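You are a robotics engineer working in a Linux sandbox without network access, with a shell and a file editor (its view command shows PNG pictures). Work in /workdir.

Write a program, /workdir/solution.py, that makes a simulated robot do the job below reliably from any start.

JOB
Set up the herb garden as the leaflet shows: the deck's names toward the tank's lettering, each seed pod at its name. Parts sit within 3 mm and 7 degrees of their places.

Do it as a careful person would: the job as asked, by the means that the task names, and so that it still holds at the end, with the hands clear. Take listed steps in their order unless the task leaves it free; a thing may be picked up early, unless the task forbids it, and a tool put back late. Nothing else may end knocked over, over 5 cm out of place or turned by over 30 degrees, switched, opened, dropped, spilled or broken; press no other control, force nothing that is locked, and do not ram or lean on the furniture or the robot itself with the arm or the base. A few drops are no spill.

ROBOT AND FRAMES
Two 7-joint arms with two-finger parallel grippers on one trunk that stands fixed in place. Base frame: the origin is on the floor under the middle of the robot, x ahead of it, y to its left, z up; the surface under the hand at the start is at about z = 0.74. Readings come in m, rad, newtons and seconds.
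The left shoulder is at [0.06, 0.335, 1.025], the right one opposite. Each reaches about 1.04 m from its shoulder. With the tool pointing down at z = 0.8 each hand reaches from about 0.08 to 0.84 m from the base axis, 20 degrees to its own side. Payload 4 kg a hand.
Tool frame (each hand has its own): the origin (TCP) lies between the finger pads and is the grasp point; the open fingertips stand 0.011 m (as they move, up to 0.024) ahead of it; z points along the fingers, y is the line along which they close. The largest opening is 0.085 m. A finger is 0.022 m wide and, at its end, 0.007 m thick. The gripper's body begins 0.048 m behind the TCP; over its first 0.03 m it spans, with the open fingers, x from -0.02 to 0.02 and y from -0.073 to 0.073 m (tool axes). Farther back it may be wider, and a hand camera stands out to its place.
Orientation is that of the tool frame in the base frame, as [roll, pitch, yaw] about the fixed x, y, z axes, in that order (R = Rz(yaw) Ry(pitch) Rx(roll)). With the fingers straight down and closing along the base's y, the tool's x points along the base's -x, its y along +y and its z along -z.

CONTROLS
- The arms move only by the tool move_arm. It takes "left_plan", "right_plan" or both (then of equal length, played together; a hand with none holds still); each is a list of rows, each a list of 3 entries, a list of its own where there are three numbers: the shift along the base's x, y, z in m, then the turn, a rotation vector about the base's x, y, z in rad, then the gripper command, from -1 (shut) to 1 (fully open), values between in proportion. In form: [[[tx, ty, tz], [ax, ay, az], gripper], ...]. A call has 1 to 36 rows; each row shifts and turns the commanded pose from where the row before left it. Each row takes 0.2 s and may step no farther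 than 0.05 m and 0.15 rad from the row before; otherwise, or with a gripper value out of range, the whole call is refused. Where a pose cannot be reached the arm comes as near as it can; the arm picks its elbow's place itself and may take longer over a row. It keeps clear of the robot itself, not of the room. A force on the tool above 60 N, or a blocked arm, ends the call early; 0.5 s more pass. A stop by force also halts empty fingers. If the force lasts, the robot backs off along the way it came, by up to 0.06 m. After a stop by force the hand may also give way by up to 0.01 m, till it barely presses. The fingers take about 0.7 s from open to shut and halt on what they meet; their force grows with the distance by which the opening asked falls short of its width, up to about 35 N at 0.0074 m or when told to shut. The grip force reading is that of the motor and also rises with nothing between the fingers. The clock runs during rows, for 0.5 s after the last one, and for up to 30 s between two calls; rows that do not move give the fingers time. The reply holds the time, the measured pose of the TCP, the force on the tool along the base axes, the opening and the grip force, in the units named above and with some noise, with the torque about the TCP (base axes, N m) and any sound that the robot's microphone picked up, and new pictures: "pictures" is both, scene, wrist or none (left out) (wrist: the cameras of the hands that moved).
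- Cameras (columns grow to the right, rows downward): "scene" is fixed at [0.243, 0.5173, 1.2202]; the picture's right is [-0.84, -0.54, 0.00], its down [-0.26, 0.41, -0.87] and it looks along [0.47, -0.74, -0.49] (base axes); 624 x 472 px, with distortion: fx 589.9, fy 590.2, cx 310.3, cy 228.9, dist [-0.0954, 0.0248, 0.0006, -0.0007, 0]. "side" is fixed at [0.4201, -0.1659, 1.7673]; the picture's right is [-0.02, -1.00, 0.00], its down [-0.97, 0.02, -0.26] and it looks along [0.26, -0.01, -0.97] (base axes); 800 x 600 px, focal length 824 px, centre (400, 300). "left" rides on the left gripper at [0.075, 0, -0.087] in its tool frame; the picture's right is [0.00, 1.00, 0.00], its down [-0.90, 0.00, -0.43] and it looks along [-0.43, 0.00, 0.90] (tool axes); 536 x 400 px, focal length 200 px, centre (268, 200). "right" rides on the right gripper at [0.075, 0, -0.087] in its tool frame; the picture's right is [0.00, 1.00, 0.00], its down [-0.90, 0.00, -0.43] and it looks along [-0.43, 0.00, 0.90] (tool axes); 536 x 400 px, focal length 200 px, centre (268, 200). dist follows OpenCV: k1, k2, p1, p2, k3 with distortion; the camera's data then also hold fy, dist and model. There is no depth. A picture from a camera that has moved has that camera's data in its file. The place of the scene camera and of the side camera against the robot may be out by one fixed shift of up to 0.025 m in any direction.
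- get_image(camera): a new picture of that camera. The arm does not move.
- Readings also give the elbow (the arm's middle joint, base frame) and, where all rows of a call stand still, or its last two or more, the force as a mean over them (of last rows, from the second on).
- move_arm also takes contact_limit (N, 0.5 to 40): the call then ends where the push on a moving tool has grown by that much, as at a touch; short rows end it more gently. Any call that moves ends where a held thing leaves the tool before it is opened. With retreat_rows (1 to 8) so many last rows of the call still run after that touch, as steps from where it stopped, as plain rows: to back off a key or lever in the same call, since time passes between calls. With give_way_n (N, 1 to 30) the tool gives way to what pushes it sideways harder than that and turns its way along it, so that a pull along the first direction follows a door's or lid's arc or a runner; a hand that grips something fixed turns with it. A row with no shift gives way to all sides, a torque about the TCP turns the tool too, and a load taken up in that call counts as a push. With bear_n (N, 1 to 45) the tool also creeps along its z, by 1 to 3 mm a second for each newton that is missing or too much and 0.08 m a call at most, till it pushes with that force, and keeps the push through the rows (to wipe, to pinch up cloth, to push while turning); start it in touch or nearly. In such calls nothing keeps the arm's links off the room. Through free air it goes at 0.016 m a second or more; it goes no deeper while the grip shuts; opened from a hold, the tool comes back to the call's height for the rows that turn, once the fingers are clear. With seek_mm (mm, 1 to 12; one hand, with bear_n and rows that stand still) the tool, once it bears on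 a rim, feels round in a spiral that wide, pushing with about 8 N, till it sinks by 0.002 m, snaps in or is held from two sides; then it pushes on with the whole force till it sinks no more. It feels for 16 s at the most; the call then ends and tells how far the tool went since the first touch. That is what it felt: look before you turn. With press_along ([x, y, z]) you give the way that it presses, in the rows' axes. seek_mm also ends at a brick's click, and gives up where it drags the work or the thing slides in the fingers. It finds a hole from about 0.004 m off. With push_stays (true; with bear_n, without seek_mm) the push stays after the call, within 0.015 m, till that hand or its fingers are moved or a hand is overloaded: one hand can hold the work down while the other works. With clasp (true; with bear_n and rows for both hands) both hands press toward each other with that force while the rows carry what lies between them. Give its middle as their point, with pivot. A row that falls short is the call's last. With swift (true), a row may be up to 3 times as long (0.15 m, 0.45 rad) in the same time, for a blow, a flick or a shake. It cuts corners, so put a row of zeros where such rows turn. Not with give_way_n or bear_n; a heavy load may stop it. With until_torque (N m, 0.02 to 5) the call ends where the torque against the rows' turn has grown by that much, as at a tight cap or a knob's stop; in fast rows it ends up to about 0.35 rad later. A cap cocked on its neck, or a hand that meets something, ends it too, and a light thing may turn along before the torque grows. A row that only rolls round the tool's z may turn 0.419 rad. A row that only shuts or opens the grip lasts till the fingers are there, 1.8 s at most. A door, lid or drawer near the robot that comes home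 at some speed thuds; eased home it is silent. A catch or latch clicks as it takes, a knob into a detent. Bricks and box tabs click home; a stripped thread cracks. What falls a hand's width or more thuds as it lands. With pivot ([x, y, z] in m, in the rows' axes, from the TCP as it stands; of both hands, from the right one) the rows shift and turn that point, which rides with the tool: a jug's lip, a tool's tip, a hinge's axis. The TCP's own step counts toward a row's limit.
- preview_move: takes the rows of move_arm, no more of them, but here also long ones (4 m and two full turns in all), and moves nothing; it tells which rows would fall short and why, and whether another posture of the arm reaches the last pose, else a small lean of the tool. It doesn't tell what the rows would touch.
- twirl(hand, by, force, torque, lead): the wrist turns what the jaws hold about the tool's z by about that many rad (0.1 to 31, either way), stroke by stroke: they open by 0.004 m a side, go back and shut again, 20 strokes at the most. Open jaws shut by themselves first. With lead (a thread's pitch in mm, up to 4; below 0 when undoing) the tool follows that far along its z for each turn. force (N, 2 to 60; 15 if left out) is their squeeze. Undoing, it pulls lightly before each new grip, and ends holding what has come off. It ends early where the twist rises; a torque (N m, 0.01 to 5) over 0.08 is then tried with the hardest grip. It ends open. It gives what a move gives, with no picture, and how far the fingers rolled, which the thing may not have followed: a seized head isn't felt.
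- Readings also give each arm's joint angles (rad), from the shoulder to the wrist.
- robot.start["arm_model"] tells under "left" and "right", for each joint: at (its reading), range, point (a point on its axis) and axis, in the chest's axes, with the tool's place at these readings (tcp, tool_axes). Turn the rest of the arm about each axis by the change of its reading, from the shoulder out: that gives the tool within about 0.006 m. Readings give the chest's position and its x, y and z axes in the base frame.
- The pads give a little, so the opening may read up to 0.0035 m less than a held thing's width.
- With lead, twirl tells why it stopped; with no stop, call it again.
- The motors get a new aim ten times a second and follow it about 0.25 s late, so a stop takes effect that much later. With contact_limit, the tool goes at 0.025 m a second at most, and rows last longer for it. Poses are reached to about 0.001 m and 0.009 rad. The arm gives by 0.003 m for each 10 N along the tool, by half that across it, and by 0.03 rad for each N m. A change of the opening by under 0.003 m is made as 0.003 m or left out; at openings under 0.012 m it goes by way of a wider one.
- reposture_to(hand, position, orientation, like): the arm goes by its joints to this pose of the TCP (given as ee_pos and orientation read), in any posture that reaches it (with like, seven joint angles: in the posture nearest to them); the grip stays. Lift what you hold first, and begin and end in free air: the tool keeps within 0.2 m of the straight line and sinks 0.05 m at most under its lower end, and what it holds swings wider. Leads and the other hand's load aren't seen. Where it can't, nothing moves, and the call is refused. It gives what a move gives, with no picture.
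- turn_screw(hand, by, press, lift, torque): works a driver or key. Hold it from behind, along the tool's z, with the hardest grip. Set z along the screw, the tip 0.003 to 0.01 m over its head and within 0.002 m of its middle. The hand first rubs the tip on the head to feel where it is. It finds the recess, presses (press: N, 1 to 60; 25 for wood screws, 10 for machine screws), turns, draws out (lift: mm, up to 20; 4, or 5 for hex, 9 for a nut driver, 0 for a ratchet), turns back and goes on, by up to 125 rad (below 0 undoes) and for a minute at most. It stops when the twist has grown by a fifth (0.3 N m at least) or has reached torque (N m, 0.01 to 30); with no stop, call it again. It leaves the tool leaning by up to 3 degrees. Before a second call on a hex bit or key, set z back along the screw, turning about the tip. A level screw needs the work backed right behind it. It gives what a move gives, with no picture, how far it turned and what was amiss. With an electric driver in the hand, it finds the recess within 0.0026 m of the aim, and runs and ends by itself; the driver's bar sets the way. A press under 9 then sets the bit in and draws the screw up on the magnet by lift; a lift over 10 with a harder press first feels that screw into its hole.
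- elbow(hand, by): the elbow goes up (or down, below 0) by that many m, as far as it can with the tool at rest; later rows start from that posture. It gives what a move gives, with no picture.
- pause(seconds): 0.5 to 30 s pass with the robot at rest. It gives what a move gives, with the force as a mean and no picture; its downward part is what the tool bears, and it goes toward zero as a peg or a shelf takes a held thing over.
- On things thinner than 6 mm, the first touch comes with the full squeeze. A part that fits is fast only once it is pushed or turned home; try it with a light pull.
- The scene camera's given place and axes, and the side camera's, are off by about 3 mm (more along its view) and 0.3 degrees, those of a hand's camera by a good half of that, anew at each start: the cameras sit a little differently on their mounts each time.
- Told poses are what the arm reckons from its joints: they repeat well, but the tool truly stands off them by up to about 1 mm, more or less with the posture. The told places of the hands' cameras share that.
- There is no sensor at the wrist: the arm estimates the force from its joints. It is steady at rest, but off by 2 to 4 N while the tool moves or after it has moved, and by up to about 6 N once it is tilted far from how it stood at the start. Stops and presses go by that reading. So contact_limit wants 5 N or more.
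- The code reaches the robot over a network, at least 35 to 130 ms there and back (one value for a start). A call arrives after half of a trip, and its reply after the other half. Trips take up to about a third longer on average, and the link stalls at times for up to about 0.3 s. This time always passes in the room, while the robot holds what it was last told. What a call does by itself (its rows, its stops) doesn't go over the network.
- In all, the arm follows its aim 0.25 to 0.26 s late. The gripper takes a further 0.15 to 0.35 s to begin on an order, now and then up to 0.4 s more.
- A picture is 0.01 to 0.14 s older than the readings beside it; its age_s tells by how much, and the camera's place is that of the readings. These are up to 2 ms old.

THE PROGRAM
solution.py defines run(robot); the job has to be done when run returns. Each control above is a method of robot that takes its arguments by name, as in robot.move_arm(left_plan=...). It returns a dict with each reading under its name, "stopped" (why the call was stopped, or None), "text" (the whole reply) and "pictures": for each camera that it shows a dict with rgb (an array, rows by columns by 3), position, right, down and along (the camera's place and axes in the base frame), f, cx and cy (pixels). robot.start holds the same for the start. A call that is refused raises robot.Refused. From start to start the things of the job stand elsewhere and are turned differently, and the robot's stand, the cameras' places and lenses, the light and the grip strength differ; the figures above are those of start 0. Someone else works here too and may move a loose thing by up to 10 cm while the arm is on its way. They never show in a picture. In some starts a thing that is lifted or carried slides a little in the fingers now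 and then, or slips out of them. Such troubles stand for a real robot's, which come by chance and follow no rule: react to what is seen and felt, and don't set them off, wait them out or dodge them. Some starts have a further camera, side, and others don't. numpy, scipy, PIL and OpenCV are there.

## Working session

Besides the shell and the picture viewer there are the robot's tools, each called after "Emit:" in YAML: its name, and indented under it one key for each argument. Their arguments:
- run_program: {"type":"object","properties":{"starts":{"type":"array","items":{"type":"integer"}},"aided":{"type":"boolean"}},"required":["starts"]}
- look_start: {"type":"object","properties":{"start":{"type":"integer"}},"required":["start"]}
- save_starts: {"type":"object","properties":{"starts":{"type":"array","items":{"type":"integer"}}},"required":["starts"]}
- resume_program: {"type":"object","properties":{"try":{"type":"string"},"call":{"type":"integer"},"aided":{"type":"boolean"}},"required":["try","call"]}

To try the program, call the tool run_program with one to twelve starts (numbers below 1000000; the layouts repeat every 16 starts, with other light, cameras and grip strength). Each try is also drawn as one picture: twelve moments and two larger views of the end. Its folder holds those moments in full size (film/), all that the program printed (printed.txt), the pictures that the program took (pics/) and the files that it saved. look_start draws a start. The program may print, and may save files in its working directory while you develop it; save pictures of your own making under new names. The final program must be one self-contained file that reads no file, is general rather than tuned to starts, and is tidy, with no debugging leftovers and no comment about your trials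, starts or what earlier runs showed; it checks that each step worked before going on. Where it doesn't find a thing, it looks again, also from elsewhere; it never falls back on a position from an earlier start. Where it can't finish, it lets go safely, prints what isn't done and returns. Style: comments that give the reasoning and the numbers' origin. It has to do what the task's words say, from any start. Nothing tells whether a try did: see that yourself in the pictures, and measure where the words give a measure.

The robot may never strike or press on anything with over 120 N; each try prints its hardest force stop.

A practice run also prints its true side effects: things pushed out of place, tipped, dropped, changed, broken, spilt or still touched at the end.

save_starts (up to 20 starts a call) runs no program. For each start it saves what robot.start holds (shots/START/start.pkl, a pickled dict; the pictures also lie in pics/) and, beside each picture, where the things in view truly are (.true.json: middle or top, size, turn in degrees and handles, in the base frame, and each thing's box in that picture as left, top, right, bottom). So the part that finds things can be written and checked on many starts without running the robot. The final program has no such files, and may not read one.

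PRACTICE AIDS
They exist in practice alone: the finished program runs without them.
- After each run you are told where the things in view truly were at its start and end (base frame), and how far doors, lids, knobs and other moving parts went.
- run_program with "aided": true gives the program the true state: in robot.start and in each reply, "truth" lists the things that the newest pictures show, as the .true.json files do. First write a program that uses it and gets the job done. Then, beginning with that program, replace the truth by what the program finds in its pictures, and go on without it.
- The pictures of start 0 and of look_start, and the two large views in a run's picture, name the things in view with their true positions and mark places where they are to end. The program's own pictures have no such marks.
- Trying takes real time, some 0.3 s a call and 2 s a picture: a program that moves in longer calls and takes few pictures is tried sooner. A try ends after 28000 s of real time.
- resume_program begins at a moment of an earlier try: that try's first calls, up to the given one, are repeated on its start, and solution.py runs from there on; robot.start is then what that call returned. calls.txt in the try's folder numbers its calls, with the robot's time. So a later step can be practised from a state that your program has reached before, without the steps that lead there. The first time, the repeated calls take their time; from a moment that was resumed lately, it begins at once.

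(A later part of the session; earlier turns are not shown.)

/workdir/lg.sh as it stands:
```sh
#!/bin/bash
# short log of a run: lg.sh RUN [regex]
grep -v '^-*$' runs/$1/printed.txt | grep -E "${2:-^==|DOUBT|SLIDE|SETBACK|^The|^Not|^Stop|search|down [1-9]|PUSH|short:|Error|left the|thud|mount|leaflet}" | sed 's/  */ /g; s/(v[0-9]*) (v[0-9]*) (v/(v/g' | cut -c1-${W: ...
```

Emit:
run_program:
  starts: [116,119,120,121,123,103,104,108]
  aided: true

```text
start 116: the program ran to its end; ended at 797 s after 593 calls; force stops 0; side effects: none; picture: runs/021_start116/film.png
truly, at the start (base frame, m): garden tank middle [0.713, -0.161, 0.77], turned -92.0 degrees; water pump middle [0.52, 0.098, 0.763], turned -82.0 degrees; planting deck middle [0.525, -0.141, 0.754], turned -95.0 degrees; grow basket middle [0.642, 0.029, 0.759], turned -82.0 degrees; basil pod middle [0.55, -0.476, 0.764], turned -121.0 degrees; grow dome middle [0.612, -0.357, 0.758], turned -104.0 degrees; grow basket middle [0.675, 0.101, 0.759], turned -105.0 degrees; dill pod middle [0.528, -0.339, 0.764], turned -90.0 degrees; grow dome middle [0.768, -0.443, 0.758], turned -80.0 degrees; grow basket middle [0.725, 0.028, 0.759], turned -103.0 degrees; chive pod middle [0.455, -0.364, 0.764], turned -100.0 degrees; grow dome middle [0.783, -0.36, 0.758], turned -96.0 degrees; grow basket middle [0.835, 0.106, 0.759], turned -81.0 degrees; thyme pod middle [0.64, -0.436, 0.764], turned -61.0 degrees; grow dome middle [0.709, -0.364, 0.758], turned -94.0 degrees; lamp post middle [0.575, 0.11, 0.747], turned 8.0 degrees
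truly, at the end (base frame, m): garden tank middle [0.713, -0.161, 0.77], turned -92.0 degrees; water pump middle [0.701, -0.161, 0.767], turned -92.0 degrees; planting deck middle [0.7, -0.161, 0.807], turned -92.0 degrees; grow basket middle [0.702, -0.259, 0.795], turned -82.0 degrees; basil pod middle [0.709, -0.064, 0.804], turned -89.0 degrees; grow dome middle [0.703, -0.258, 0.822], turned -91.0 degrees; grow basket middle [0.704, -0.202, 0.795], turned -77.0 degrees; dill pod middle [0.706, -0.122, 0.804], turned -61.0 degrees; grow dome middle [0.707, -0.122, 0.822], turned -38.0 degrees; grow basket middle [0.706, -0.122, 0.795], turned -90.0 degrees; chive pod middle [0.704, -0.202, 0.804], turned -88.0 degrees; grow dome middle [0.709, -0.064, 0.822], turned -38.0 degrees; grow basket middle [0.709, -0.064, 0.795], turned -59.0 degrees; thyme pod middle [0.702, -0.259, 0.804], turned -51.0 degrees; grow dome middle [0.704, -0.201, 0.822], turned -81.0 degrees; lamp post middle [0.768, -0.162, 0.845], turned -92.0 degrees
rue True
 search hood m0.88 n487 seated [766.6 -162.3 901.0 | 2.2 0.1 -91.6]
The garden is set up.

start 119: the program ran to its end; ended at 764 s after 566 calls; force stops 0; side effects: none; picture: runs/021_start119/film.png
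truly, at the start (base frame, m): garden tank middle [0.7, -0.185, 0.77], turned -91.0 degrees; water pump middle [0.504, 0.059, 0.763], turned -79.0 degrees; planting deck middle [0.529, -0.169, 0.754], turned -80.0 degrees; grow basket middle [0.653, 0.041, 0.759], turned -103.0 degrees; basil pod middle [0.451, -0.382, 0.764], turned -98.0 degrees; grow dome middle [0.613, -0.363, 0.758], turned -83.0 degrees; grow basket middle [0.645, 0.144, 0.759], turned -80.0 degrees; dill pod middle [0.526, -0.343, 0.764], turned -100.0 degrees; grow dome middle [0.619, -0.443, 0.758], turned -76.0 degrees; grow basket middle [0.739, 0.058, 0.759], turned -81.0 degrees; chive pod middle [0.475, -0.339, 0.764], turned -91.0 degrees; grow dome middle [0.742, -0.368, 0.758], turned -97.0 degrees; grow basket middle [0.818, 0.076, 0.759], turned -62.0 degrees; thyme pod middle [0.541, -0.407, 0.764], turned -75.0 degrees; grow dome middle [0.752, -0.466, 0.758], turned -93.0 degrees; lamp post middle [0.578, 0.137, 0.747], turned -10.0 degrees
truly, at the end (base frame, m): garden tank middle [0.7, -0.185, 0.77], turned -91.0 degrees; water pump middle [0.687, -0.185, 0.767], turned -91.0 degrees; planting deck middle [0.687, -0.185, 0.807], turned -91.0 degrees; grow basket middle [0.691, -0.283, 0.795], turned -118.0 degrees; basil pod middle [0.695, -0.088, 0.804], turned -72.0 degrees; grow dome middle [0.692, -0.283, 0.822], turned -70.0 degrees; grow basket middle [0.693, -0.225, 0.795], turned -67.0 degrees; dill pod middle [0.695, -0.146, 0.804], turned -72.0 degrees; grow dome middle [0.693, -0.225, 0.822], turned -63.0 degrees; grow basket middle [0.695, -0.145, 0.795], turned -39.0 degrees; chive pod middle [0.693, -0.226, 0.804], turned -74.0 degrees; grow dome middle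 [0.695, -0.145, 0.822], turned -113.0 degrees; grow basket middle [0.695, -0.087, 0.795], turned -91.0 degrees; thyme pod middle [0.692, -0.284, 0.804], turned -62.0 degrees; grow dome middle [0.695, -0.087, 0.822], turned -50.0 degrees; lamp post middle [0.755, -0.186, 0.845], turned -91.0 degrees
ue True
 search hood m0.93 n507 seated [754.2 -186.3 901.0 | 2.5 -0.2 -91.4]
The garden is set up.

start 120: the program ran to its end; ended at 773 s after 565 calls; force stops 0; side effects: none; picture: runs/021_start120/film.png
truly, at the start (base frame, m): garden tank middle [0.713, -0.166, 0.77], turned -76.0 degrees; water pump middle [0.462, 0.039, 0.763], turned -95.0 degrees; planting deck middle [0.493, -0.175, 0.754], turned -91.0 degrees; grow basket middle [0.794, 0.023, 0.759], turned -86.0 degrees; basil pod middle [0.46, -0.429, 0.764], turned -94.0 degrees; grow dome middle [0.598, -0.364, 0.758], turned -50.0 degrees; grow basket middle [0.649, 0.06, 0.759], turned -112.0 degrees; dill pod middle [0.536, -0.354, 0.764], turned -74.0 degrees; grow dome middle [0.586, -0.457, 0.758], turned -87.0 degrees; grow basket middle [0.847, -0.024, 0.759], turned -88.0 degrees; chive pod middle [0.483, -0.351, 0.764], turned -96.0 degrees; grow dome middle [0.738, -0.369, 0.758], turned -83.0 degrees; grow basket middle [0.613, 0.168, 0.759], turned -114.0 degrees; thyme pod middle [0.651, -0.444, 0.764], turned -78.0 degrees; grow dome middle [0.757, -0.445, 0.758], turned -57.0 degrees; lamp post middle [0.52, 0.087, 0.747], turned 9.0 degrees
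truly, at the end (base frame, m): garden tank middle [0.713, -0.166, 0.77], turned -76.0 degrees; water pump middle [0.7, -0.169, 0.767], turned -76.0 degrees; planting deck middle [0.701, -0.169, 0.807], turned -76.0 degrees; grow basket middle [0.698, -0.129, 0.795], turned -119.0 degrees; basil pod middle [0.685, -0.073, 0.804], turned -65.0 degrees; grow dome middle [0.731, -0.262, 0.822], turned -37.0 degrees; grow basket middle [0.731, -0.262, 0.795], turned -142.0 degrees; dill pod middle [0.699, -0.129, 0.804], turned -57.0 degrees; grow dome middle [0.718, -0.207, 0.822], turned -57.0 degrees; grow basket middle [0.684, -0.073, 0.795], turned -61.0 degrees; chive pod middle [0.717, -0.207, 0.804], turned -83.0 degrees; grow dome middle [0.699, -0.129, 0.822], turned -54.0 degrees; grow basket middle [0.717, -0.207, 0.795], turned -99.0 degrees; thyme pod middle [0.731, -0.262, 0.804], turned -62.0 degrees; grow dome middle [0.684, -0.072, 0.822], turned -29.0 degrees; lamp post middle [0.766, -0.153, 0.845], turned 104.0 degrees
ue True
 search hood m0.95 n512 seated [765.8 -154.1 901.0 | 2.3 -0.3 -76.4]
The garden is set up.

start 121: the program ran to its end; ended at 767 s after 549 calls; force stops 0; side effects: none; picture: runs/021_start121/film.png
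truly, at the start (base frame, m): garden tank middle [0.698, -0.134, 0.77], turned -90.0 degrees; water pump middle [0.535, 0.083, 0.763], turned -103.0 degrees; planting deck middle [0.532, -0.142, 0.754], turned -80.0 degrees; grow basket middle [0.659, 0.062, 0.759], turned -100.0 degrees; basil pod middle [0.452, -0.396, 0.764], turned -75.0 degrees; grow dome middle [0.603, -0.34, 0.758], turned -117.0 degrees; grow basket middle [0.667, 0.137, 0.759], turned -91.0 degrees; dill pod middle [0.526, -0.347, 0.764], turned -83.0 degrees; grow dome middle [0.62, -0.441, 0.758], turned -81.0 degrees; grow basket middle [0.718, 0.046, 0.759], turned -88.0 degrees; chive pod middle [0.448, -0.342, 0.764], turned -77.0 degrees; grow dome middle [0.72, -0.323, 0.758], turned -108.0 degrees; grow basket middle [0.779, 0.095, 0.759], turned -119.0 degrees; thyme pod middle [0.526, -0.449, 0.764], turned -89.0 degrees; grow dome middle [0.696, -0.44, 0.758], turned -73.0 degrees; lamp post middle [0.599, 0.141, 0.747], turned 1.0 degrees
truly, at the end (base frame, m): garden tank middle [0.698, -0.134, 0.77], turned -90.0 degrees; water pump middle [0.685, -0.134, 0.767], turned -90.0 degrees; planting deck middle [0.685, -0.135, 0.807], turned -90.0 degrees; grow basket middle [0.691, -0.232, 0.795], turned -84.0 degrees; basil pod middle [0.69, -0.037, 0.804], turned -44.0 degrees; grow dome middle [0.691, -0.232, 0.822], turned -103.0 degrees; grow basket middle [0.69, -0.095, 0.795], turned -61.0 degrees; dill pod middle [0.69, -0.095, 0.804], turned -50.0 degrees; grow dome middle [0.692, -0.175, 0.822], turned -51.0 degrees; grow basket middle [0.691, -0.175, 0.795], turned -102.0 degrees; chive pod middle [0.691, -0.176, 0.804], turned -62.0 degrees; grow dome middle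 [0.691, -0.036, 0.822], turned -107.0 degrees; grow basket middle [0.69, -0.037, 0.795], turned -150.0 degrees; thyme pod middle [0.69, -0.232, 0.804], turned -49.0 degrees; grow dome middle [0.69, -0.094, 0.822], turned -43.0 degrees; lamp post middle [0.753, -0.135, 0.845], turned -90.0 degrees
ue True
 search hood m0.90 n492 seated [752.3 -135.2 901.0 | 1.8 -0.3 -90.0]
The garden is set up.

start 123: the program ran to its end; ended at 872 s after 591 calls; force stops 0; side effects: none; picture: runs/021_start123/film.png
truly, at the start (base frame, m): garden tank middle [0.703, -0.171, 0.77], turned -97.0 degrees; water pump middle [0.505, 0.101, 0.763], turned -75.0 degrees; planting deck middle [0.505, -0.149, 0.754], turned -101.0 degrees; grow basket middle [0.673, 0.026, 0.759], turned -80.0 degrees; basil pod middle [0.527, -0.443, 0.764], turned -80.0 degrees; grow dome middle [0.613, -0.362, 0.758], turned -92.0 degrees; grow basket middle [0.652, 0.119, 0.759], turned -107.0 degrees; dill pod middle [0.562, -0.323, 0.764], turned -89.0 degrees; grow dome middle [0.621, -0.442, 0.758], turned -81.0 degrees; grow basket middle [0.785, 0.027, 0.759], turned -94.0 degrees; chive pod middle [0.492, -0.329, 0.764], turned -80.0 degrees; grow dome middle [0.73, -0.36, 0.758], turned -111.0 degrees; grow basket middle [0.756, 0.162, 0.759], turned -77.0 degrees; thyme pod middle [0.479, -0.4, 0.764], turned -108.0 degrees; grow dome middle [0.738, -0.474, 0.758], turned -122.0 degrees; lamp post middle [0.559, 0.099, 0.747], turned 6.0 degrees
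truly, at the end (base frame, m): garden tank middle [0.703, -0.171, 0.77], turned -97.0 degrees; water pump middle [0.69, -0.169, 0.767], turned -97.0 degrees; planting deck middle [0.69, -0.169, 0.807], turned -97.0 degrees; grow basket middle [0.684, -0.266, 0.795], turned -86.0 degrees; basil pod middle [0.707, -0.072, 0.804], turned -42.0 degrees; grow dome middle [0.684, -0.265, 0.822], turned 131.0 degrees; grow basket middle [0.692, -0.209, 0.795], turned -113.0 degrees; dill pod middle [0.702, -0.13, 0.804], turned -66.0 degrees; grow dome middle [0.692, -0.209, 0.822], turned -54.0 degrees; grow basket middle [0.702, -0.129, 0.795], turned -54.0 degrees; chive pod middle [0.692, -0.209, 0.804], turned -76.0 degrees; grow dome middle [0.702, -0.129, 0.822], turned -88.0 degrees; grow basket middle [0.707, -0.072, 0.795], turned -100.0 degrees; thyme pod middle [0.684, -0.266, 0.804], turned -84.0 degrees; grow dome middle [0.708, -0.072, 0.822], turned -83.0 degrees; lamp post middle [0.757, -0.178, 0.845], turned -97.0 degrees
rue True
 search hood m0.92 n516 seated [757.0 -176.1 901.0 | 2.1 0.1 -97.1]
The garden is set up.

start 103: the program ran to its end; ended at 745 s after 537 calls; force stops 0; side effects: none; picture: runs/021_start103/film.png
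truly, at the start (base frame, m): garden tank middle [0.7, -0.185, 0.77], turned -91.0 degrees; water pump middle [0.504, 0.059, 0.763], turned -79.0 degrees; planting deck middle [0.529, -0.169, 0.754], turned -80.0 degrees; grow basket middle [0.653, 0.041, 0.759], turned -103.0 degrees; basil pod middle [0.451, -0.383, 0.764], turned -98.0 degrees; grow dome middle [0.612, -0.363, 0.758], turned -83.0 degrees; grow basket middle [0.645, 0.144, 0.759], turned -80.0 degrees; dill pod middle [0.526, -0.343, 0.764], turned -100.0 degrees; grow dome middle [0.619, -0.443, 0.758], turned -76.0 degrees; grow basket middle [0.739, 0.058, 0.759], turned -81.0 degrees; chive pod middle [0.475, -0.339, 0.764], turned -91.0 degrees; grow dome middle [0.742, -0.368, 0.758], turned -97.0 degrees; grow basket middle [0.818, 0.076, 0.759], turned -62.0 degrees; thyme pod middle [0.541, -0.408, 0.764], turned -75.0 degrees; grow dome middle [0.752, -0.466, 0.758], turned -93.0 degrees; lamp post middle [0.578, 0.137, 0.747], turned -10.0 degrees
truly, at the end (base frame, m): garden tank middle [0.7, -0.185, 0.77], turned -91.0 degrees; water pump middle [0.687, -0.186, 0.767], turned -91.0 degrees; planting deck middle [0.687, -0.185, 0.807], turned -91.0 degrees; grow basket middle [0.691, -0.284, 0.795], turned -109.0 degrees; basil pod middle [0.696, -0.088, 0.804], turned -72.0 degrees; grow dome middle [0.691, -0.284, 0.822], turned -69.0 degrees; grow basket middle [0.692, -0.225, 0.795], turned -75.0 degrees; dill pod middle [0.694, -0.145, 0.804], turned -73.0 degrees; grow dome middle [0.692, -0.226, 0.822], turned -47.0 degrees; grow basket middle [0.694, -0.144, 0.795], turned -38.0 degrees; chive pod middle [0.692, -0.226, 0.804], turned -73.0 degrees; grow dome middle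 [0.694, -0.144, 0.822], turned -83.0 degrees; grow basket middle [0.696, -0.088, 0.795], turned -92.0 degrees; thyme pod middle [0.692, -0.284, 0.804], turned -72.0 degrees; grow dome middle [0.697, -0.087, 0.822], turned -51.0 degrees; lamp post middle [0.754, -0.187, 0.845], turned -91.0 degrees
rue True
 search hood m0.94 n507 seated [754.1 -186.7 901.0 | 2.3 0.0 -91.2]
The garden is set up.

start 104: the program ran to its end; ended at 890 s after 653 calls; force stops 0; side effects: none; picture: runs/021_start104/film.png
truly, at the start (base frame, m): garden tank middle [0.713, -0.165, 0.77], turned -76.0 degrees; water pump middle [0.462, 0.039, 0.763], turned -95.0 degrees; planting deck middle [0.493, -0.175, 0.754], turned -91.0 degrees; grow basket middle [0.794, 0.024, 0.759], turned -86.0 degrees; basil pod middle [0.46, -0.429, 0.764], turned -94.0 degrees; grow dome middle [0.598, -0.364, 0.758], turned -50.0 degrees; grow basket middle [0.649, 0.06, 0.759], turned -112.0 degrees; dill pod middle [0.536, -0.354, 0.764], turned -74.0 degrees; grow dome middle [0.586, -0.456, 0.758], turned -87.0 degrees; grow basket middle [0.847, -0.024, 0.759], turned -88.0 degrees; chive pod middle [0.483, -0.351, 0.764], turned -96.0 degrees; grow dome middle [0.738, -0.369, 0.758], turned -83.0 degrees; grow basket middle [0.613, 0.168, 0.759], turned -114.0 degrees; thyme pod middle [0.651, -0.444, 0.764], turned -78.0 degrees; grow dome middle [0.757, -0.445, 0.758], turned -57.0 degrees; lamp post middle [0.52, 0.087, 0.747], turned 9.0 degrees
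truly, at the end (base frame, m): garden tank middle [0.713, -0.166, 0.77], turned -76.0 degrees; water pump middle [0.701, -0.169, 0.767], turned 103.0 degrees; planting deck middle [0.701, -0.169, 0.807], turned -76.0 degrees; grow basket middle [0.698, -0.129, 0.795], turned -119.0 degrees; basil pod middle [0.682, -0.073, 0.804], turned -65.0 degrees; grow dome middle [0.729, -0.262, 0.822], turned -37.0 degrees; grow basket middle [0.729, -0.262, 0.795], turned -142.0 degrees; dill pod middle [0.697, -0.129, 0.804], turned -59.0 degrees; grow dome middle [0.717, -0.207, 0.822], turned -58.0 degrees; grow basket middle [0.683, -0.073, 0.795], turned -119.0 degrees; chive pod middle [0.716, -0.206, 0.804], turned -81.0 degrees; grow dome middle [0.698, -0.129, 0.822], turned -54.0 degrees; grow basket middle [0.717, -0.206, 0.795], turned -100.0 degrees; thyme pod middle [0.73, -0.263, 0.804], turned -65.0 degrees; grow dome middle [0.683, -0.072, 0.822], turned -29.0 degrees; lamp post middle [0.766, -0.153, 0.845], turned 104.0 degrees
ue True
 search hood m0.96 n509 seated [766.1 -152.9 901.0 | 2.2 -0.0 -76.2]
The garden is set up.

start 108: the program ran to its end; ended at 844 s after 624 calls; force stops 0; side effects: none; picture: runs/021_start108/film.png
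truly, at the start (base frame, m): garden tank middle [0.695, -0.145, 0.77], turned -107.0 degrees; water pump middle [0.51, 0.09, 0.763], turned -71.0 degrees; planting deck middle [0.496, -0.14, 0.754], turned -88.0 degrees; grow basket middle [0.664, 0.04, 0.759], turned -90.0 degrees; basil pod middle [0.492, -0.387, 0.764], turned -91.0 degrees; grow dome middle [0.618, -0.337, 0.758], turned -107.0 degrees; grow basket middle [0.671, 0.156, 0.759], turned -104.0 degrees; dill pod middle [0.559, -0.341, 0.764], turned -102.0 degrees; grow dome middle [0.607, -0.408, 0.758], turned -85.0 degrees; grow basket middle [0.734, 0.04, 0.759], turned -95.0 degrees; chive pod middle [0.455, -0.348, 0.764], turned -93.0 degrees; grow dome middle [0.763, -0.342, 0.758], turned -84.0 degrees; grow basket middle [0.764, 0.101, 0.759], turned -120.0 degrees; thyme pod middle [0.539, -0.414, 0.764], turned -103.0 degrees; grow dome middle [0.689, -0.4, 0.758], turned -110.0 degrees; lamp post middle [0.603, 0.148, 0.747], turned -9.0 degrees
truly, at the end (base frame, m): garden tank middle [0.695, -0.145, 0.77], turned -107.0 degrees; water pump middle [0.682, -0.14, 0.767], turned -107.0 degrees; planting deck middle [0.682, -0.14, 0.807], turned -107.0 degrees; grow basket middle [0.659, -0.234, 0.795], turned -107.0 degrees; basil pod middle [0.716, -0.049, 0.804], turned -63.0 degrees; grow dome middle [0.676, -0.18, 0.822], turned -95.0 degrees; grow basket middle [0.699, -0.104, 0.795], turned -92.0 degrees; dill pod middle [0.699, -0.104, 0.804], turned -73.0 degrees; grow dome middle [0.659, -0.234, 0.822], turned -72.0 degrees; grow basket middle [0.676, -0.18, 0.795], turned -68.0 degrees; chive pod middle [0.675, -0.18, 0.804], turned -81.0 degrees; grow dome middle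 [0.716, -0.049, 0.822], turned -56.0 degrees; grow basket middle [0.716, -0.049, 0.795], turned -137.0 degrees; thyme pod middle [0.658, -0.234, 0.804], turned -80.0 degrees; grow dome middle [0.699, -0.104, 0.822], turned -81.0 degrees; lamp post middle [0.747, -0.161, 0.845], turned 73.0 degrees
e True
 search hood m0.93 n512 seated [746.3 -160.8 901.0 | 2.1 -0.4 -106.8]
The garden is set up.
```

```bash
cd /workdir; for r in 116 119 120 121 123 103 104 108; do echo "--- $r"; W=120 ./lg.sh 021_start$r 'DETOUR|^The [a-z]*:|doesn|^Not|^No |^Stop|Error|thud|down [1-9]' | head -12; grep -v '^$' runs/021_start$r/printed.txt | sed 's/  */ /g' | sed -n '/^== post/,/^== hood/p' | grep -E "^== post|held post|down 0" | awk '/^==/{print} /held/{h=$0} /down 0/{print h; print}' | sed 's/ <.*was/ was/; s/(v[0-9]*)//; s/ z 0.*//' | cut -c1-140; done
```

```text
--- 116
The basket: it isn't between the fingers.
== post left cost 4.7 az 278 lean 38 tw -45 st 0.493 -> az 178 lean -52 tw -131 st 0.662 675.4
  held post m0.95 n52 [ 0.2 -0.2 0.8][ 0.1 0.1 -0.1] was <[ 0.6 -0.1 1.1] yaw 88.2/-92 tilt 0.2/0
 down 0 short 0 [-0.6 -1. 0.7][ 0.1 -0.2 -0.1] <[ 0. 1.3 -0.3] yaw 88.1/-92 tilt 0.2/0
--- 119
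 down 1 short 0 [-1.1 0.3 0.8][ 0.1 -0.1 -0.1] <[ 2. -1. -0.5] yaw 88.6/-92 tilt 0.2/0 z 0.765>
== post left cost 4.5 az 260 lean 38 tw -65 st 0.554 -> az 179 lean -52 tw -129 st 0.673 637.4
  held post m0.93 n55 [-0. 0.5 0.6][-0.1 0.7 0.1] was <[ 1.6 -0.3 1.5] yaw 88.3/-92 tilt 0.2/0
 down 0 short 0 [-0.8 0.1 33.8][-0.1 0.1 0.2] <[ 2. -0. -33.5] yaw 88.6/-91 tilt 0.2/0
--- 120
== post right cost 5.3 az 279 lean -38 tw -138 st 0.541 -> az 14 lean 52 tw -16 st 0.468 659.7
  held post m0.83 n68 [-1.8 -1. 2.1][ 0.4 -1. 0.6] was SLIDE tool [-1.9 -1. 1.8] tilt 0.1/180
 down 0 short 0 [-0.3 0.1 1.9][ 0.1 -0.3 -0. ] <[ 0.1 -0.5 -0.1] yaw -76.3/104 tilt 0.1/180
--- 121
== post left cost 4.4 az 271 lean 45 tw -56 st 0.541 -> az 180 lean -45 tw -130 st 0.657 655.9
  held post m0.99 n49 [ 0.4 -0.1 1. ][ 0.1 0.3 -0.1] was <[-0.1 0.2 1.2] yaw 89.7/-90 tilt 0.3/1
 down 0 short 0 [-0.1 -0.8 1.1][0. 0. 0.2] <[ 0.7 0.9 -0.4] yaw 89.5/-90 tilt 0.1/0
--- 123
The dome: it left the fingers.
== dome DETOUR right cost 4.2 az 75 lean 51 tw 59 st 0.466 -> az 90 lean -39 tw 54 st 0.570 621.6
 down 1 short 0 [-0.3 0.5 0.1][-0.1 -0.1 -0.2] <[-1.3 0.4 0.3] yaw 82.9/-97 tilt 0.1/0 z 0.765>
== post left cost 4.6 az 276 lean 45 tw -45 st 0.479 -> az 173 lean -45 tw -135 st 0.671 744.8
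  held post m0.96 n51 [ 0. -0. 1.1][ 0. 0. -0.] was <[-0.7 0.5 0.2] yaw 82.8/-97 tilt 0.2/0
 down 0 short 0 [ 0.1 0.1 33. ][-0.1 0. -0.2] <[ -1.3 0.4 -32.7] yaw 82.9/-97 tilt 0.1/0
--- 103
== post left cost 4.5 az 261 lean 38 tw -64 st 0.552 -> az 179 lean -52 tw -129 st 0.674 628.0
  held post m0.87 n54 [ 3.9 -0.2 -1.2][ 0.1 2.8 -0.1] was SLIDE tool [ 4.9 -2.1 0.6] tilt 0.2/0
 down 0 short 0 [-0.4 0.2 4.2][-0.2 -0.1 0.4] <[ 2.9 2.3 -0.4] yaw 89.2/-91 tilt 0.2/0
--- 104
 down 1 short 0 [-0.3 1.3 4.6][ 0. 0. -0.1] <[ 1.2 -0.6 -1.4] yaw -76.3/-76 tilt 0.0/2 z 0.744>
 down 2 short 0 [-0.6 -0.7 4.5][0.1 0. 0. ] <[ 2.2 1.4 -1.4] yaw -76.3/-76 tilt 0.0/2 z 0.744>
 down 3 short 0 [ 0.6 0.9 10.4][0.1 0.1 0. ] <[ 1.2 -0.6 -6.4] yaw -76.3/-76 tilt 0.0/2 z 0.75>
The pump: it doesn't go in.
The deck: it left the fingers.
== post right cost 5.3 az 279 lean -38 tw -138 st 0.541 -> az 14 lean 52 tw -16 st 0.467 774.1
  held post m0.75 n71 [-4. -0.6 0.4][ 0.2 -2.2 0.2] was <[ 0.7 -0.3 1.7] yaw -76.3/104 tilt 0.2/180
 down 0 short 0 [-0. -1.1 1.5][-0. -0.4 -0.3] <[ 0.5 1.5 -0.2] yaw -75.8/104 tilt 0.0/180
--- 108
 down 1 short 0 [-0.6 0.2 36.6][-0.4 -0.5 0.2] <[ -1.6 1.2 -35.1] yaw -106.9/73 tilt 0.1/179 z 0.8>
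 down 2 short 0 [ 1.1 -2.2 37. ][-0. -0. -0.3] <[ -2.6 3.2 -35.1] yaw -106.9/73 tilt 0.1/180 z 0.8>
 down 3 short 0 [ 1.9 1.1 36.7][-0.2 -0.4 0.1] <[ -3.6 0.2 -35.1] yaw -106.9/73 tilt 0.1/179 z 0.8>
 down 4 short 0 [-2.7 0.2 35. ][-0. 0.1 -0.2] <[ 0.4 1.2 -33.1] yaw -106.9/73 tilt 0.1/180 z 0.798>
 down 5 short 0 [ 2.8 -1.9 36.8][-0.4 -0.5 0.3] <[ -4.6 3.2 -35.1] yaw -106.9/73 tilt 0.1/180 z 0.8>
 down 6 short 0 [-0.3 2.6 36.8][-0.3 -0.1 -0.1] <[ -1.6 -0.8 -35.1] yaw -106.9/73 tilt 0.1/180 z 0.8>
 down 7 short 0 [-1.8 -2.6 37.1][ 0. 0.1 -0.2] <[ 0.4 4.2 -35.1] yaw -106.9/73 tilt 0.1/180 z 0.8>
 down 8 short 0 [ 3.3 0.2 36.9][-0.1 -0.3 -0.1] <[ -5.6 1.2 -35.1] yaw -106.9/73 tilt 0.1/180 z 0.8>
 down 9 short 0 [-2.5 0.9 1.8][-0.1 -0.2 -0. ] <[ 1.4 0.2 -0.1] yaw -106.9/73 tilt 0.1/180 z 0.765>
== post left cost 4.6 az 261 lean -38 tw -65 st 0.640 -> az 343 lean 52 tw 34 st 0.606 647.8
  held post m0.69 n70 [-3.9 0.1 -0.3][-0.1 -2.5 -0.2] was <[-1.3 0.9 1.8] yaw -107.1/73 tilt 0.1/180
 down 0 short 0 [ 0.2 0. 36.8][-0.2 -0.7 -0.2] <[ -1.6 1.2 -35.1] yaw -106.9/73 tilt 0.1/179
```

```bash
cd /workdir && cat build.sh && wc -l src/* && cat src/10_geometry.py src/20_parts.py
```

```text
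#!/bin/bash
# usage: build.sh final | build.sh dev [extra files]
cd /workdir
if [ "$1" = final ]; then cat src/[0-9]*.py | grep -v '#dev$' > solution.py
else shift; cat src/[0-9]*.py dev/hooks.py "$@" > solution.py; fi
python -m pyflakes solution.py 2>/dev/null; python -c "import ast;ast.parse(open('solution.py').read())"; wc -l solution.py
  219 src/10_geometry.py
  106 src/20_parts.py
  273 src/30_vision.py
  141 src/40_search.py
  151 src/50_arm.py
  195 src/60_plan.py
  211 src/65_bench.py
  344 src/70_job.py
 1640 total
from contextlib import suppress
from dataclasses import dataclass, field
from functools import lru_cache
from itertools import product

import cv2
import numpy as np
from scipy.optimize import linear_sum_assignment
from scipy.spatial.transform import Rotation

MM = 0.001
DEG = np.pi / 180
X, Y, Z = np.eye(3)
TABLE_Z = 0.74      # given with the job


# ---------------------------------------------------------------- poses (4 x 4 matrices)

def shift(*xyz):
    pose = np.eye(4)
    pose[:3, 3] = np.hstack(xyz)
    return pose


def turn(rotvec):
    pose = np.eye(4)
    pose[:3, :3] = Rotation.from_rotvec(rotvec).as_matrix()
    return pose


def inverse(pose):
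    return np.linalg.inv(pose)


def apply(pose, points):
    return np.asarray(points) @ pose[:3, :3].T + pose[:3, 3]


def unit(vectors):
    return vectors / (np.linalg.norm(vectors, axis=-1, keepdims=True) + 1e-12)


def dot(a, b):
    return (a * b).sum(-1)


def rotation_between(a, b):
    """The rotation vector, in the base's axes, that takes pose a to pose b."""
    return Rotation.from_matrix(b[:3, :3] @ a[:3, :3].T).as_rotvec()


def angle_between(a, b):
    return np.linalg.norm(rotation_between(a, b))


def heading(vector):
    return np.arctan2(vector[1], vector[0])


def wrap(angle):
    return (angle + np.pi) % (2 * np.pi) - np.pi


def ramp(value, low, high):
    """0 at low, 1 at high (either may be the larger), straight between."""
    return np.clip((value - low) / (high - low), 0, 1)


def tool_pose(position, azimuth, lean):
    """The fingers point down, leaning toward the camera's side; that side lies at this azimuth."""
    return shift(position) @ turn(azimuth * Z) @ turn(-lean * Y) @ turn(np.pi * X)


def azimuth_of(tool):
    return heading(tool[:3, 1]) + np.pi / 2


def lifted(pose, height):
    return shift(height * Z) @ pose


# ---------------------------------------------------------------- shapes

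@dataclass
class Edges:
    """Sample points on edges: place, tangent, normals of the two faces there, and the paint."""
    point: np.ndarray
    tangent: np.ndarray
    face: np.ndarray
    other: np.ndarray
    paint: str


def line_edges(start, end, face, other, paint, step=3 * MM):
    start, end = np.array(start, float), np.array(end, float)
    count = int(np.clip(np.linalg.norm(end - start) / step, 2, 40))
    points = start + ((np.arange(count) + 0.5) / count)[:, None] * (end - start)
    return Edges(points, *(np.tile(v, (count, 1)) for v in (unit(end - start), face, other)), paint)


def circle_edges(centre, radius, face, outward, paint, count=36):
    angle = (np.arange(count) + 0.5) * 2 * np.pi / count
    radial = np.stack([np.cos(angle), np.sin(angle), 0 * angle], 1)
    return Edges(np.array(centre) + radius * radial, np.cross(Z, radial), np.tile(face, (count, 1)),
                 outward * radial, paint)


def join(edges):
    return Edges(*(np.vstack([getattr(e, name) for e in edges])
                   for name in ("point", "tangent", "face", "other")), edges[0].paint)


def patch(centre, size, paint, axes=(X, Y)):
    """The border of a painted rectangle (mm) that spans the two axes."""
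    centre, one, two = np.array(centre) * MM, axes[0] * size[0] * MM / 2, axes[1] * size[1] * MM / 2
    return join([line_edges(centre + sign * a - b, centre + sign * a + b, np.cross(*axes), sign * unit(a), paint)
                 for a, b in ((one, two), (two, one)) for sign in (-1, 1)])


def disc(centre, diameter, paint, outward=1):
    """The border of a painted upward disc (mm); with outward -1, of a hole in the paint."""
    return circle_edges(np.array(centre) * MM, diameter * MM / 2, Z, outward, paint)


def facing_away(edges, eye):
    """Of a convex solid's edges, those on its outline from this eye, with their outward directions."""
    sight = edges.point - eye
    keep = dot(edges.face, sight) * dot(edges.other, sight) < 0
    outward = unit(np.cross(edges.tangent[keep], sight[keep]))
    return edges.point[keep], outward * np.sign(dot(outward, (edges.face + edges.other)[keep]))[:, None]


class Box:
    """A block (mm), its edges rounded by fillet. With corner, its upright edges are too round to use."""

    def __init__(self, length, width, zs, paint=None, at=(0, 0), fillet=0, corner=0):
        self.centre = np.array([*at, np.mean(zs)]) * MM
        self.half = np.array([length, width, zs[1] - zs[0]]) * MM / 2
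        self.paint, self.fillet = paint, fillet * MM
        core = self.half - self.fillet
        ends = core - corner * MM
        self.edges = join([line_edges(self.centre + core * (s * a + t * b) - ends * c,
                                      self.centre + core * (s * a + t * b) + ends * c, s * a, t * b, paint)
                           for a, b, c in ((Y, Z, X), (Z, X, Y), (X, Y, Z))[:2 if corner else 3]
                           for s in (-1, 1) for t in (-1, 1)])

    def outline(self, eye):
        points, outward = facing_away(self.edges, eye)
        return points + self.fillet * outward, outward

    def span(self, eye, sight):
        sight = np.where(np.abs(sight) < 1e-9, 1e-9, sight)
        one, two = (self.centre - self.half - eye) / sight, (self.centre + self.half - eye) / sight
        return np.minimum(one, two).max(1), np.maximum(one, two).min(1)

    def entry(self, eye, sight):
        """For rays eye + t * sight: the t at which each enters the solid, inf where it misses."""
        near, far = self.span(eye, sight)
        return np.where((near < far) & (far > 0), near, np.inf)

    def overshoot(self, points):
        return np.abs(points - self.centre) - self.half

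    def distance(self, points):
        """Signed distance from points to the surface."""
        over = self.overshoot(points)
        return np.linalg.norm(np.maximum(over, 0), axis=-1) + np.minimum(over.max(-1), 0)


class Lathe(Box):
    """A convex solid turned about z from (diameter, z) pairs in mm; as an obstacle, a cylinder."""

    def __init__(self, profile, paint=None):
        widest = max(diameter for diameter, _ in profile)
        super().__init__(widest, widest, (profile[0][1], profile[-1][1]), paint)
        self.rings = np.array(profile) * [MM / 2, MM]
        self.slopes = unit(np.diff(self.rings, axis=0)[:, ::-1] * [1, -1])     # normals as (radial, z)
        normals = [(0, -1), *self.slopes, (0, 1)]
        rims = [circle_edges(z * Z, radius, Z, 1, paint) for radius, z in self.rings]
        for rim, below, above in zip(rims, normals, normals[1:]):
            rim.face, rim.other = (n[0] * rim.other + n[1] * Z for n in (below, above))
        self.edges = join(rims)

    def outline(self, eye):
        points, outward = facing_away(self.edges, eye)
        for low, high, (out, up) in zip(self.rings, self.rings[1:], self.slopes):
            cosine = (out * low[0] - up * (eye[2] - low[1])) / (out * np.hypot(*eye[:2]) + 1e-9)
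            for side in (-1, 1) if abs(cosine) < 1 else ():
                angle = heading(eye) + side * np.arccos(cosine)
                radial = np.array([np.cos(angle), np.sin(angle), 0])
                limb = line_edges(low[0] * radial + low[1] * Z, high[0] * radial + high[1] * Z,
                                  out * radial + up * Z, Z, self.paint)
                points, outward = np.vstack([points, limb.point]), np.vstack([outward, limb.face])
        return points, outward

    def span(self, eye, sight):
        near, far = super().span(eye, sight)
        a, b = dot(sight[:, :2], sight[:, :2]) + 1e-12, sight[:, :2] @ eye[:2]
        square = b * b - a * (eye[:2] @ eye[:2] - self.half[0] ** 2)
        root = np.sqrt(np.maximum(square, 0))
        return np.maximum(near, (-b - root) / a), np.where(square > 0, np.minimum(far, (-b + root) / a), -np.inf)

    def overshoot(self, points):
        return np.stack([np.linalg.norm(points[..., :2], axis=-1) - self.half[0],
                         np.abs(points[..., 2] - self.centre[2]) - self.half[2]], -1)


@dataclass
class Shape:
    paint: str                                      # of the body as a whole
    solids: list                                    # these hide things and are obstacles
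    marks: list = field(default_factory=list)       # crisp borders, used where they face up
    hulls: list = field(default_factory=list)       # outlines of hollow or rounded bodies

    def __post_init__(self):
        signs = np.array([(x, y, z) for x in (-1, 1) for y in (-1, 1) for z in (-1, 1)])
        self.corners = np.vstack([solid.centre + signs * solid.half for solid in self.solids])
        self.radius = np.linalg.norm(self.corners, axis=1).max()


# ---------------------------------------------------------------- the kit
# Sizes in mm, measured in close pictures of the parts. Each part's origin is the middle of its
# foot as it stands in the finished garden; x runs to the right as one reads the tank's lettering,
# y to the back, z up.

HERBS = {"basil": "green", "dill": "yellow", "chive": "purple", "thyme": "orange"}
HOLES = [(x, 6) for x in (-98, -40, 40, 98)]
BARS = [(x, -24) for x, _ in HOLES]     # a bar in the herb's colour goes with each name on the deck
SOCKET = (0, 69.2)
PLATE = 11      # the deck's top face
SIDES = (-1, 1)

SHAPES = {
    "tank": Shape("white", [Box(270, 110, (0, 4)), Box(32, 24, (0, 60), "white", SOCKET),
                   *(Box(270, 3, (0, 60), None, (0, side * 53.5)) for side in SIDES),
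                   *(Box(3, 110, (0, 60), None, (side * 133.5, 0)) for side in SIDES),
                   *(Box(46.8, 2.4, (4, 11.5), "darker", (0, side * 17.2)) for side in SIDES),
                   *(Box(2.4, 36.8, (4, 11.5), "darker", (side * 22.2, 0)) for side in SIDES)],
                  [patch((*SOCKET, 58.5), (22, 14), "darker")], [Box(270, 110, (0, 60), "white", corner=7)]),
    "pump": Shape("black", [Box(39.7, 30, (0, 34), "black", fillet=4), Lathe([(12, 34), (12, 45)], "blue")]),
    "deck": Shape("slate", [Box(270, 110, (7, PLATE), "slate"), Box(262, 102, (0, 7)), Box(12, 40, (PLATE, 29))],
                  [join([patch((*bar, PLATE), (46.5, 8.5), "vivid") for bar in BARS]),
                   join([disc((*hole, PLATE), 31.2, "slate", -1) for hole in HOLES])]),
    "basket": Shape("white", [Lathe([(37.4, 28), (37.4, 38.2)]), Lathe([(25, 0), (30, 28)])],
                    [disc((0, 0, 38.2), 37.4, "paler"), disc((0, 0, 35.5), 24.3, "darker")]),
    **{herb: Shape(colour, [Lathe([(23, 29.7), (23, 47.8)], colour), Lathe([(18.3, 0), (20.8, 3), (20.8, 29.7)], "darker")])
       for herb, colour in HERBS.items()},
    "dome": Shape("glass", [Lathe([(43.4, 0), (43.4, 28)]), Lathe([(12, 28), (12, 36.3)])],
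                  [disc((0, 0, 28), 44, "paler")], [Lathe([(43.4, 0), (43.4, 28), (40, 31.3), (31, 34), (17, 36)])]),
    "post": Shape("metal", [Box(22, 14, (0, 160))],      # its sides mirror the table, so the upper face is used
                  [patch((0, 7 * side, 80), (160, 21.5), "metal", (Z, side * X)) for side in SIDES]
                  + [patch((11 * side, 0, 80), (13.5, 160), "metal", (side * Y, Z)) for side in SIDES]),
    "hood": Shape("white", [Box(200.7, 54.3, (0, 16), "white", (0, -63), fillet=5), Box(24, 26, (0, 15), "white", (0, -24)),
                   Box(32, 23.7, (0, 27.5), "white")],
                  [join([patch((10 * k, -63, 16), (2.6, 30), "darker") for k in range(-7, 8)])]),
    "leaflet": Shape("white", [Box(420, 2, (0, 50)), Box(420, 2, (50, 297))]),     # A3; only an obstacle
}
KIT = {"tank": 1, "deck": 1, "hood": 1, "post": 1, "pump": 1, "basket": 4, "dome": 4, **dict.fromkeys(HERBS, 1)}
ROUND = ("basket", "dome", *HERBS)
TALL = ("post", "hood")


def symmetries(kind):
    """The turns that leave a part looking the same; a round one is taken in steps of 15 degrees."""
    count = 24 if kind in ROUND else 2 if kind in ("pump", "post") else 1
    turns = [turn(2 * np.pi * k / count * Z) for k in range(count)]
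    end_over_end = shift(2 * SHAPES[kind].solids[0].centre) @ turn(np.pi * X)
    return turns + [end_over_end @ one for one in turns if kind == "post"]


def nearest_like(kind, target, pose):
    """Of the poses that look the same as the target, the one nearest to the given pose."""
    if kind in ROUND:
        return target @ turn(heading(target[:3, :3].T @ pose[:3, 0]) * Z)
    return min((target @ one for one in symmetries(kind)), key=lambda twin: angle_between(twin, pose))


@dataclass(eq=False)
class Part:
    kind: str
    pose: np.ndarray

    @property
    def shape(self):
        return SHAPES[self.kind]

    @property
    def middle(self):
        return apply(self.pose, self.shape.corners).mean(0)

    @property
    def top(self):
        return apply(self.pose, self.shape.corners)[:, 2].max()

    @property
    def bottom(self):
        return min(apply(self.pose, solid.edges.point)[:, 2].min() - solid.fillet for solid in self.shape.solids)


# ---------------------------------------------------------------- the gripper
# A two-finger linkage gripper. The outer figures are those given with the job; the links were
# matched to the hand cameras' pictures.

OPEN = 0.085


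def tip_reach(gap):
    """How far the fingertips stand ahead of the TCP: they swing on a 57.5 mm link."""
    return np.sqrt(0.0575 ** 2 - (gap / 2 - 0.0057) ** 2) - 0.033


@lru_cache
def gripper_blocks(gap):
    """The gripper as convex blocks in the tool frame, each a list of its corners."""
    y, tip = gap / 2 / MM, tip_reach(gap) / MM
    # Each block is an outline in (y, z), mm, drawn out to a half width along x.
    halves = [(11, [(y, tip), (y + 7, tip), (y + 12, tip - 38), (y, tip - 38)]),
              (19.5, [(y + 2, tip - 41), (y + 8, tip - 38), (y + 14, tip - 44), (20, -81), (7, -75)]),
              (13.5, [(y + 7, tip - 39), (y + 29, tip - 46), (y + 32, tip - 52), (y + 7, tip - 52)]),
              (13.5, [(y + 32, tip - 50), (y + 20, tip - 50), (25, -85), (57 + 0.27 * y, -68 - 0.5 * y)]),
              (30, [(0, -61), (17, -61), (38, -90), (0, -90)]),
              (38, [(0, -80), (22, -80), (38, -142), (0, -142)])]
    return [np.array([(sx * width, side * py, pz) for sx in (-1, 1) for py, pz in outline]) * MM
            for width, outline in halves for side in SIDES]
```

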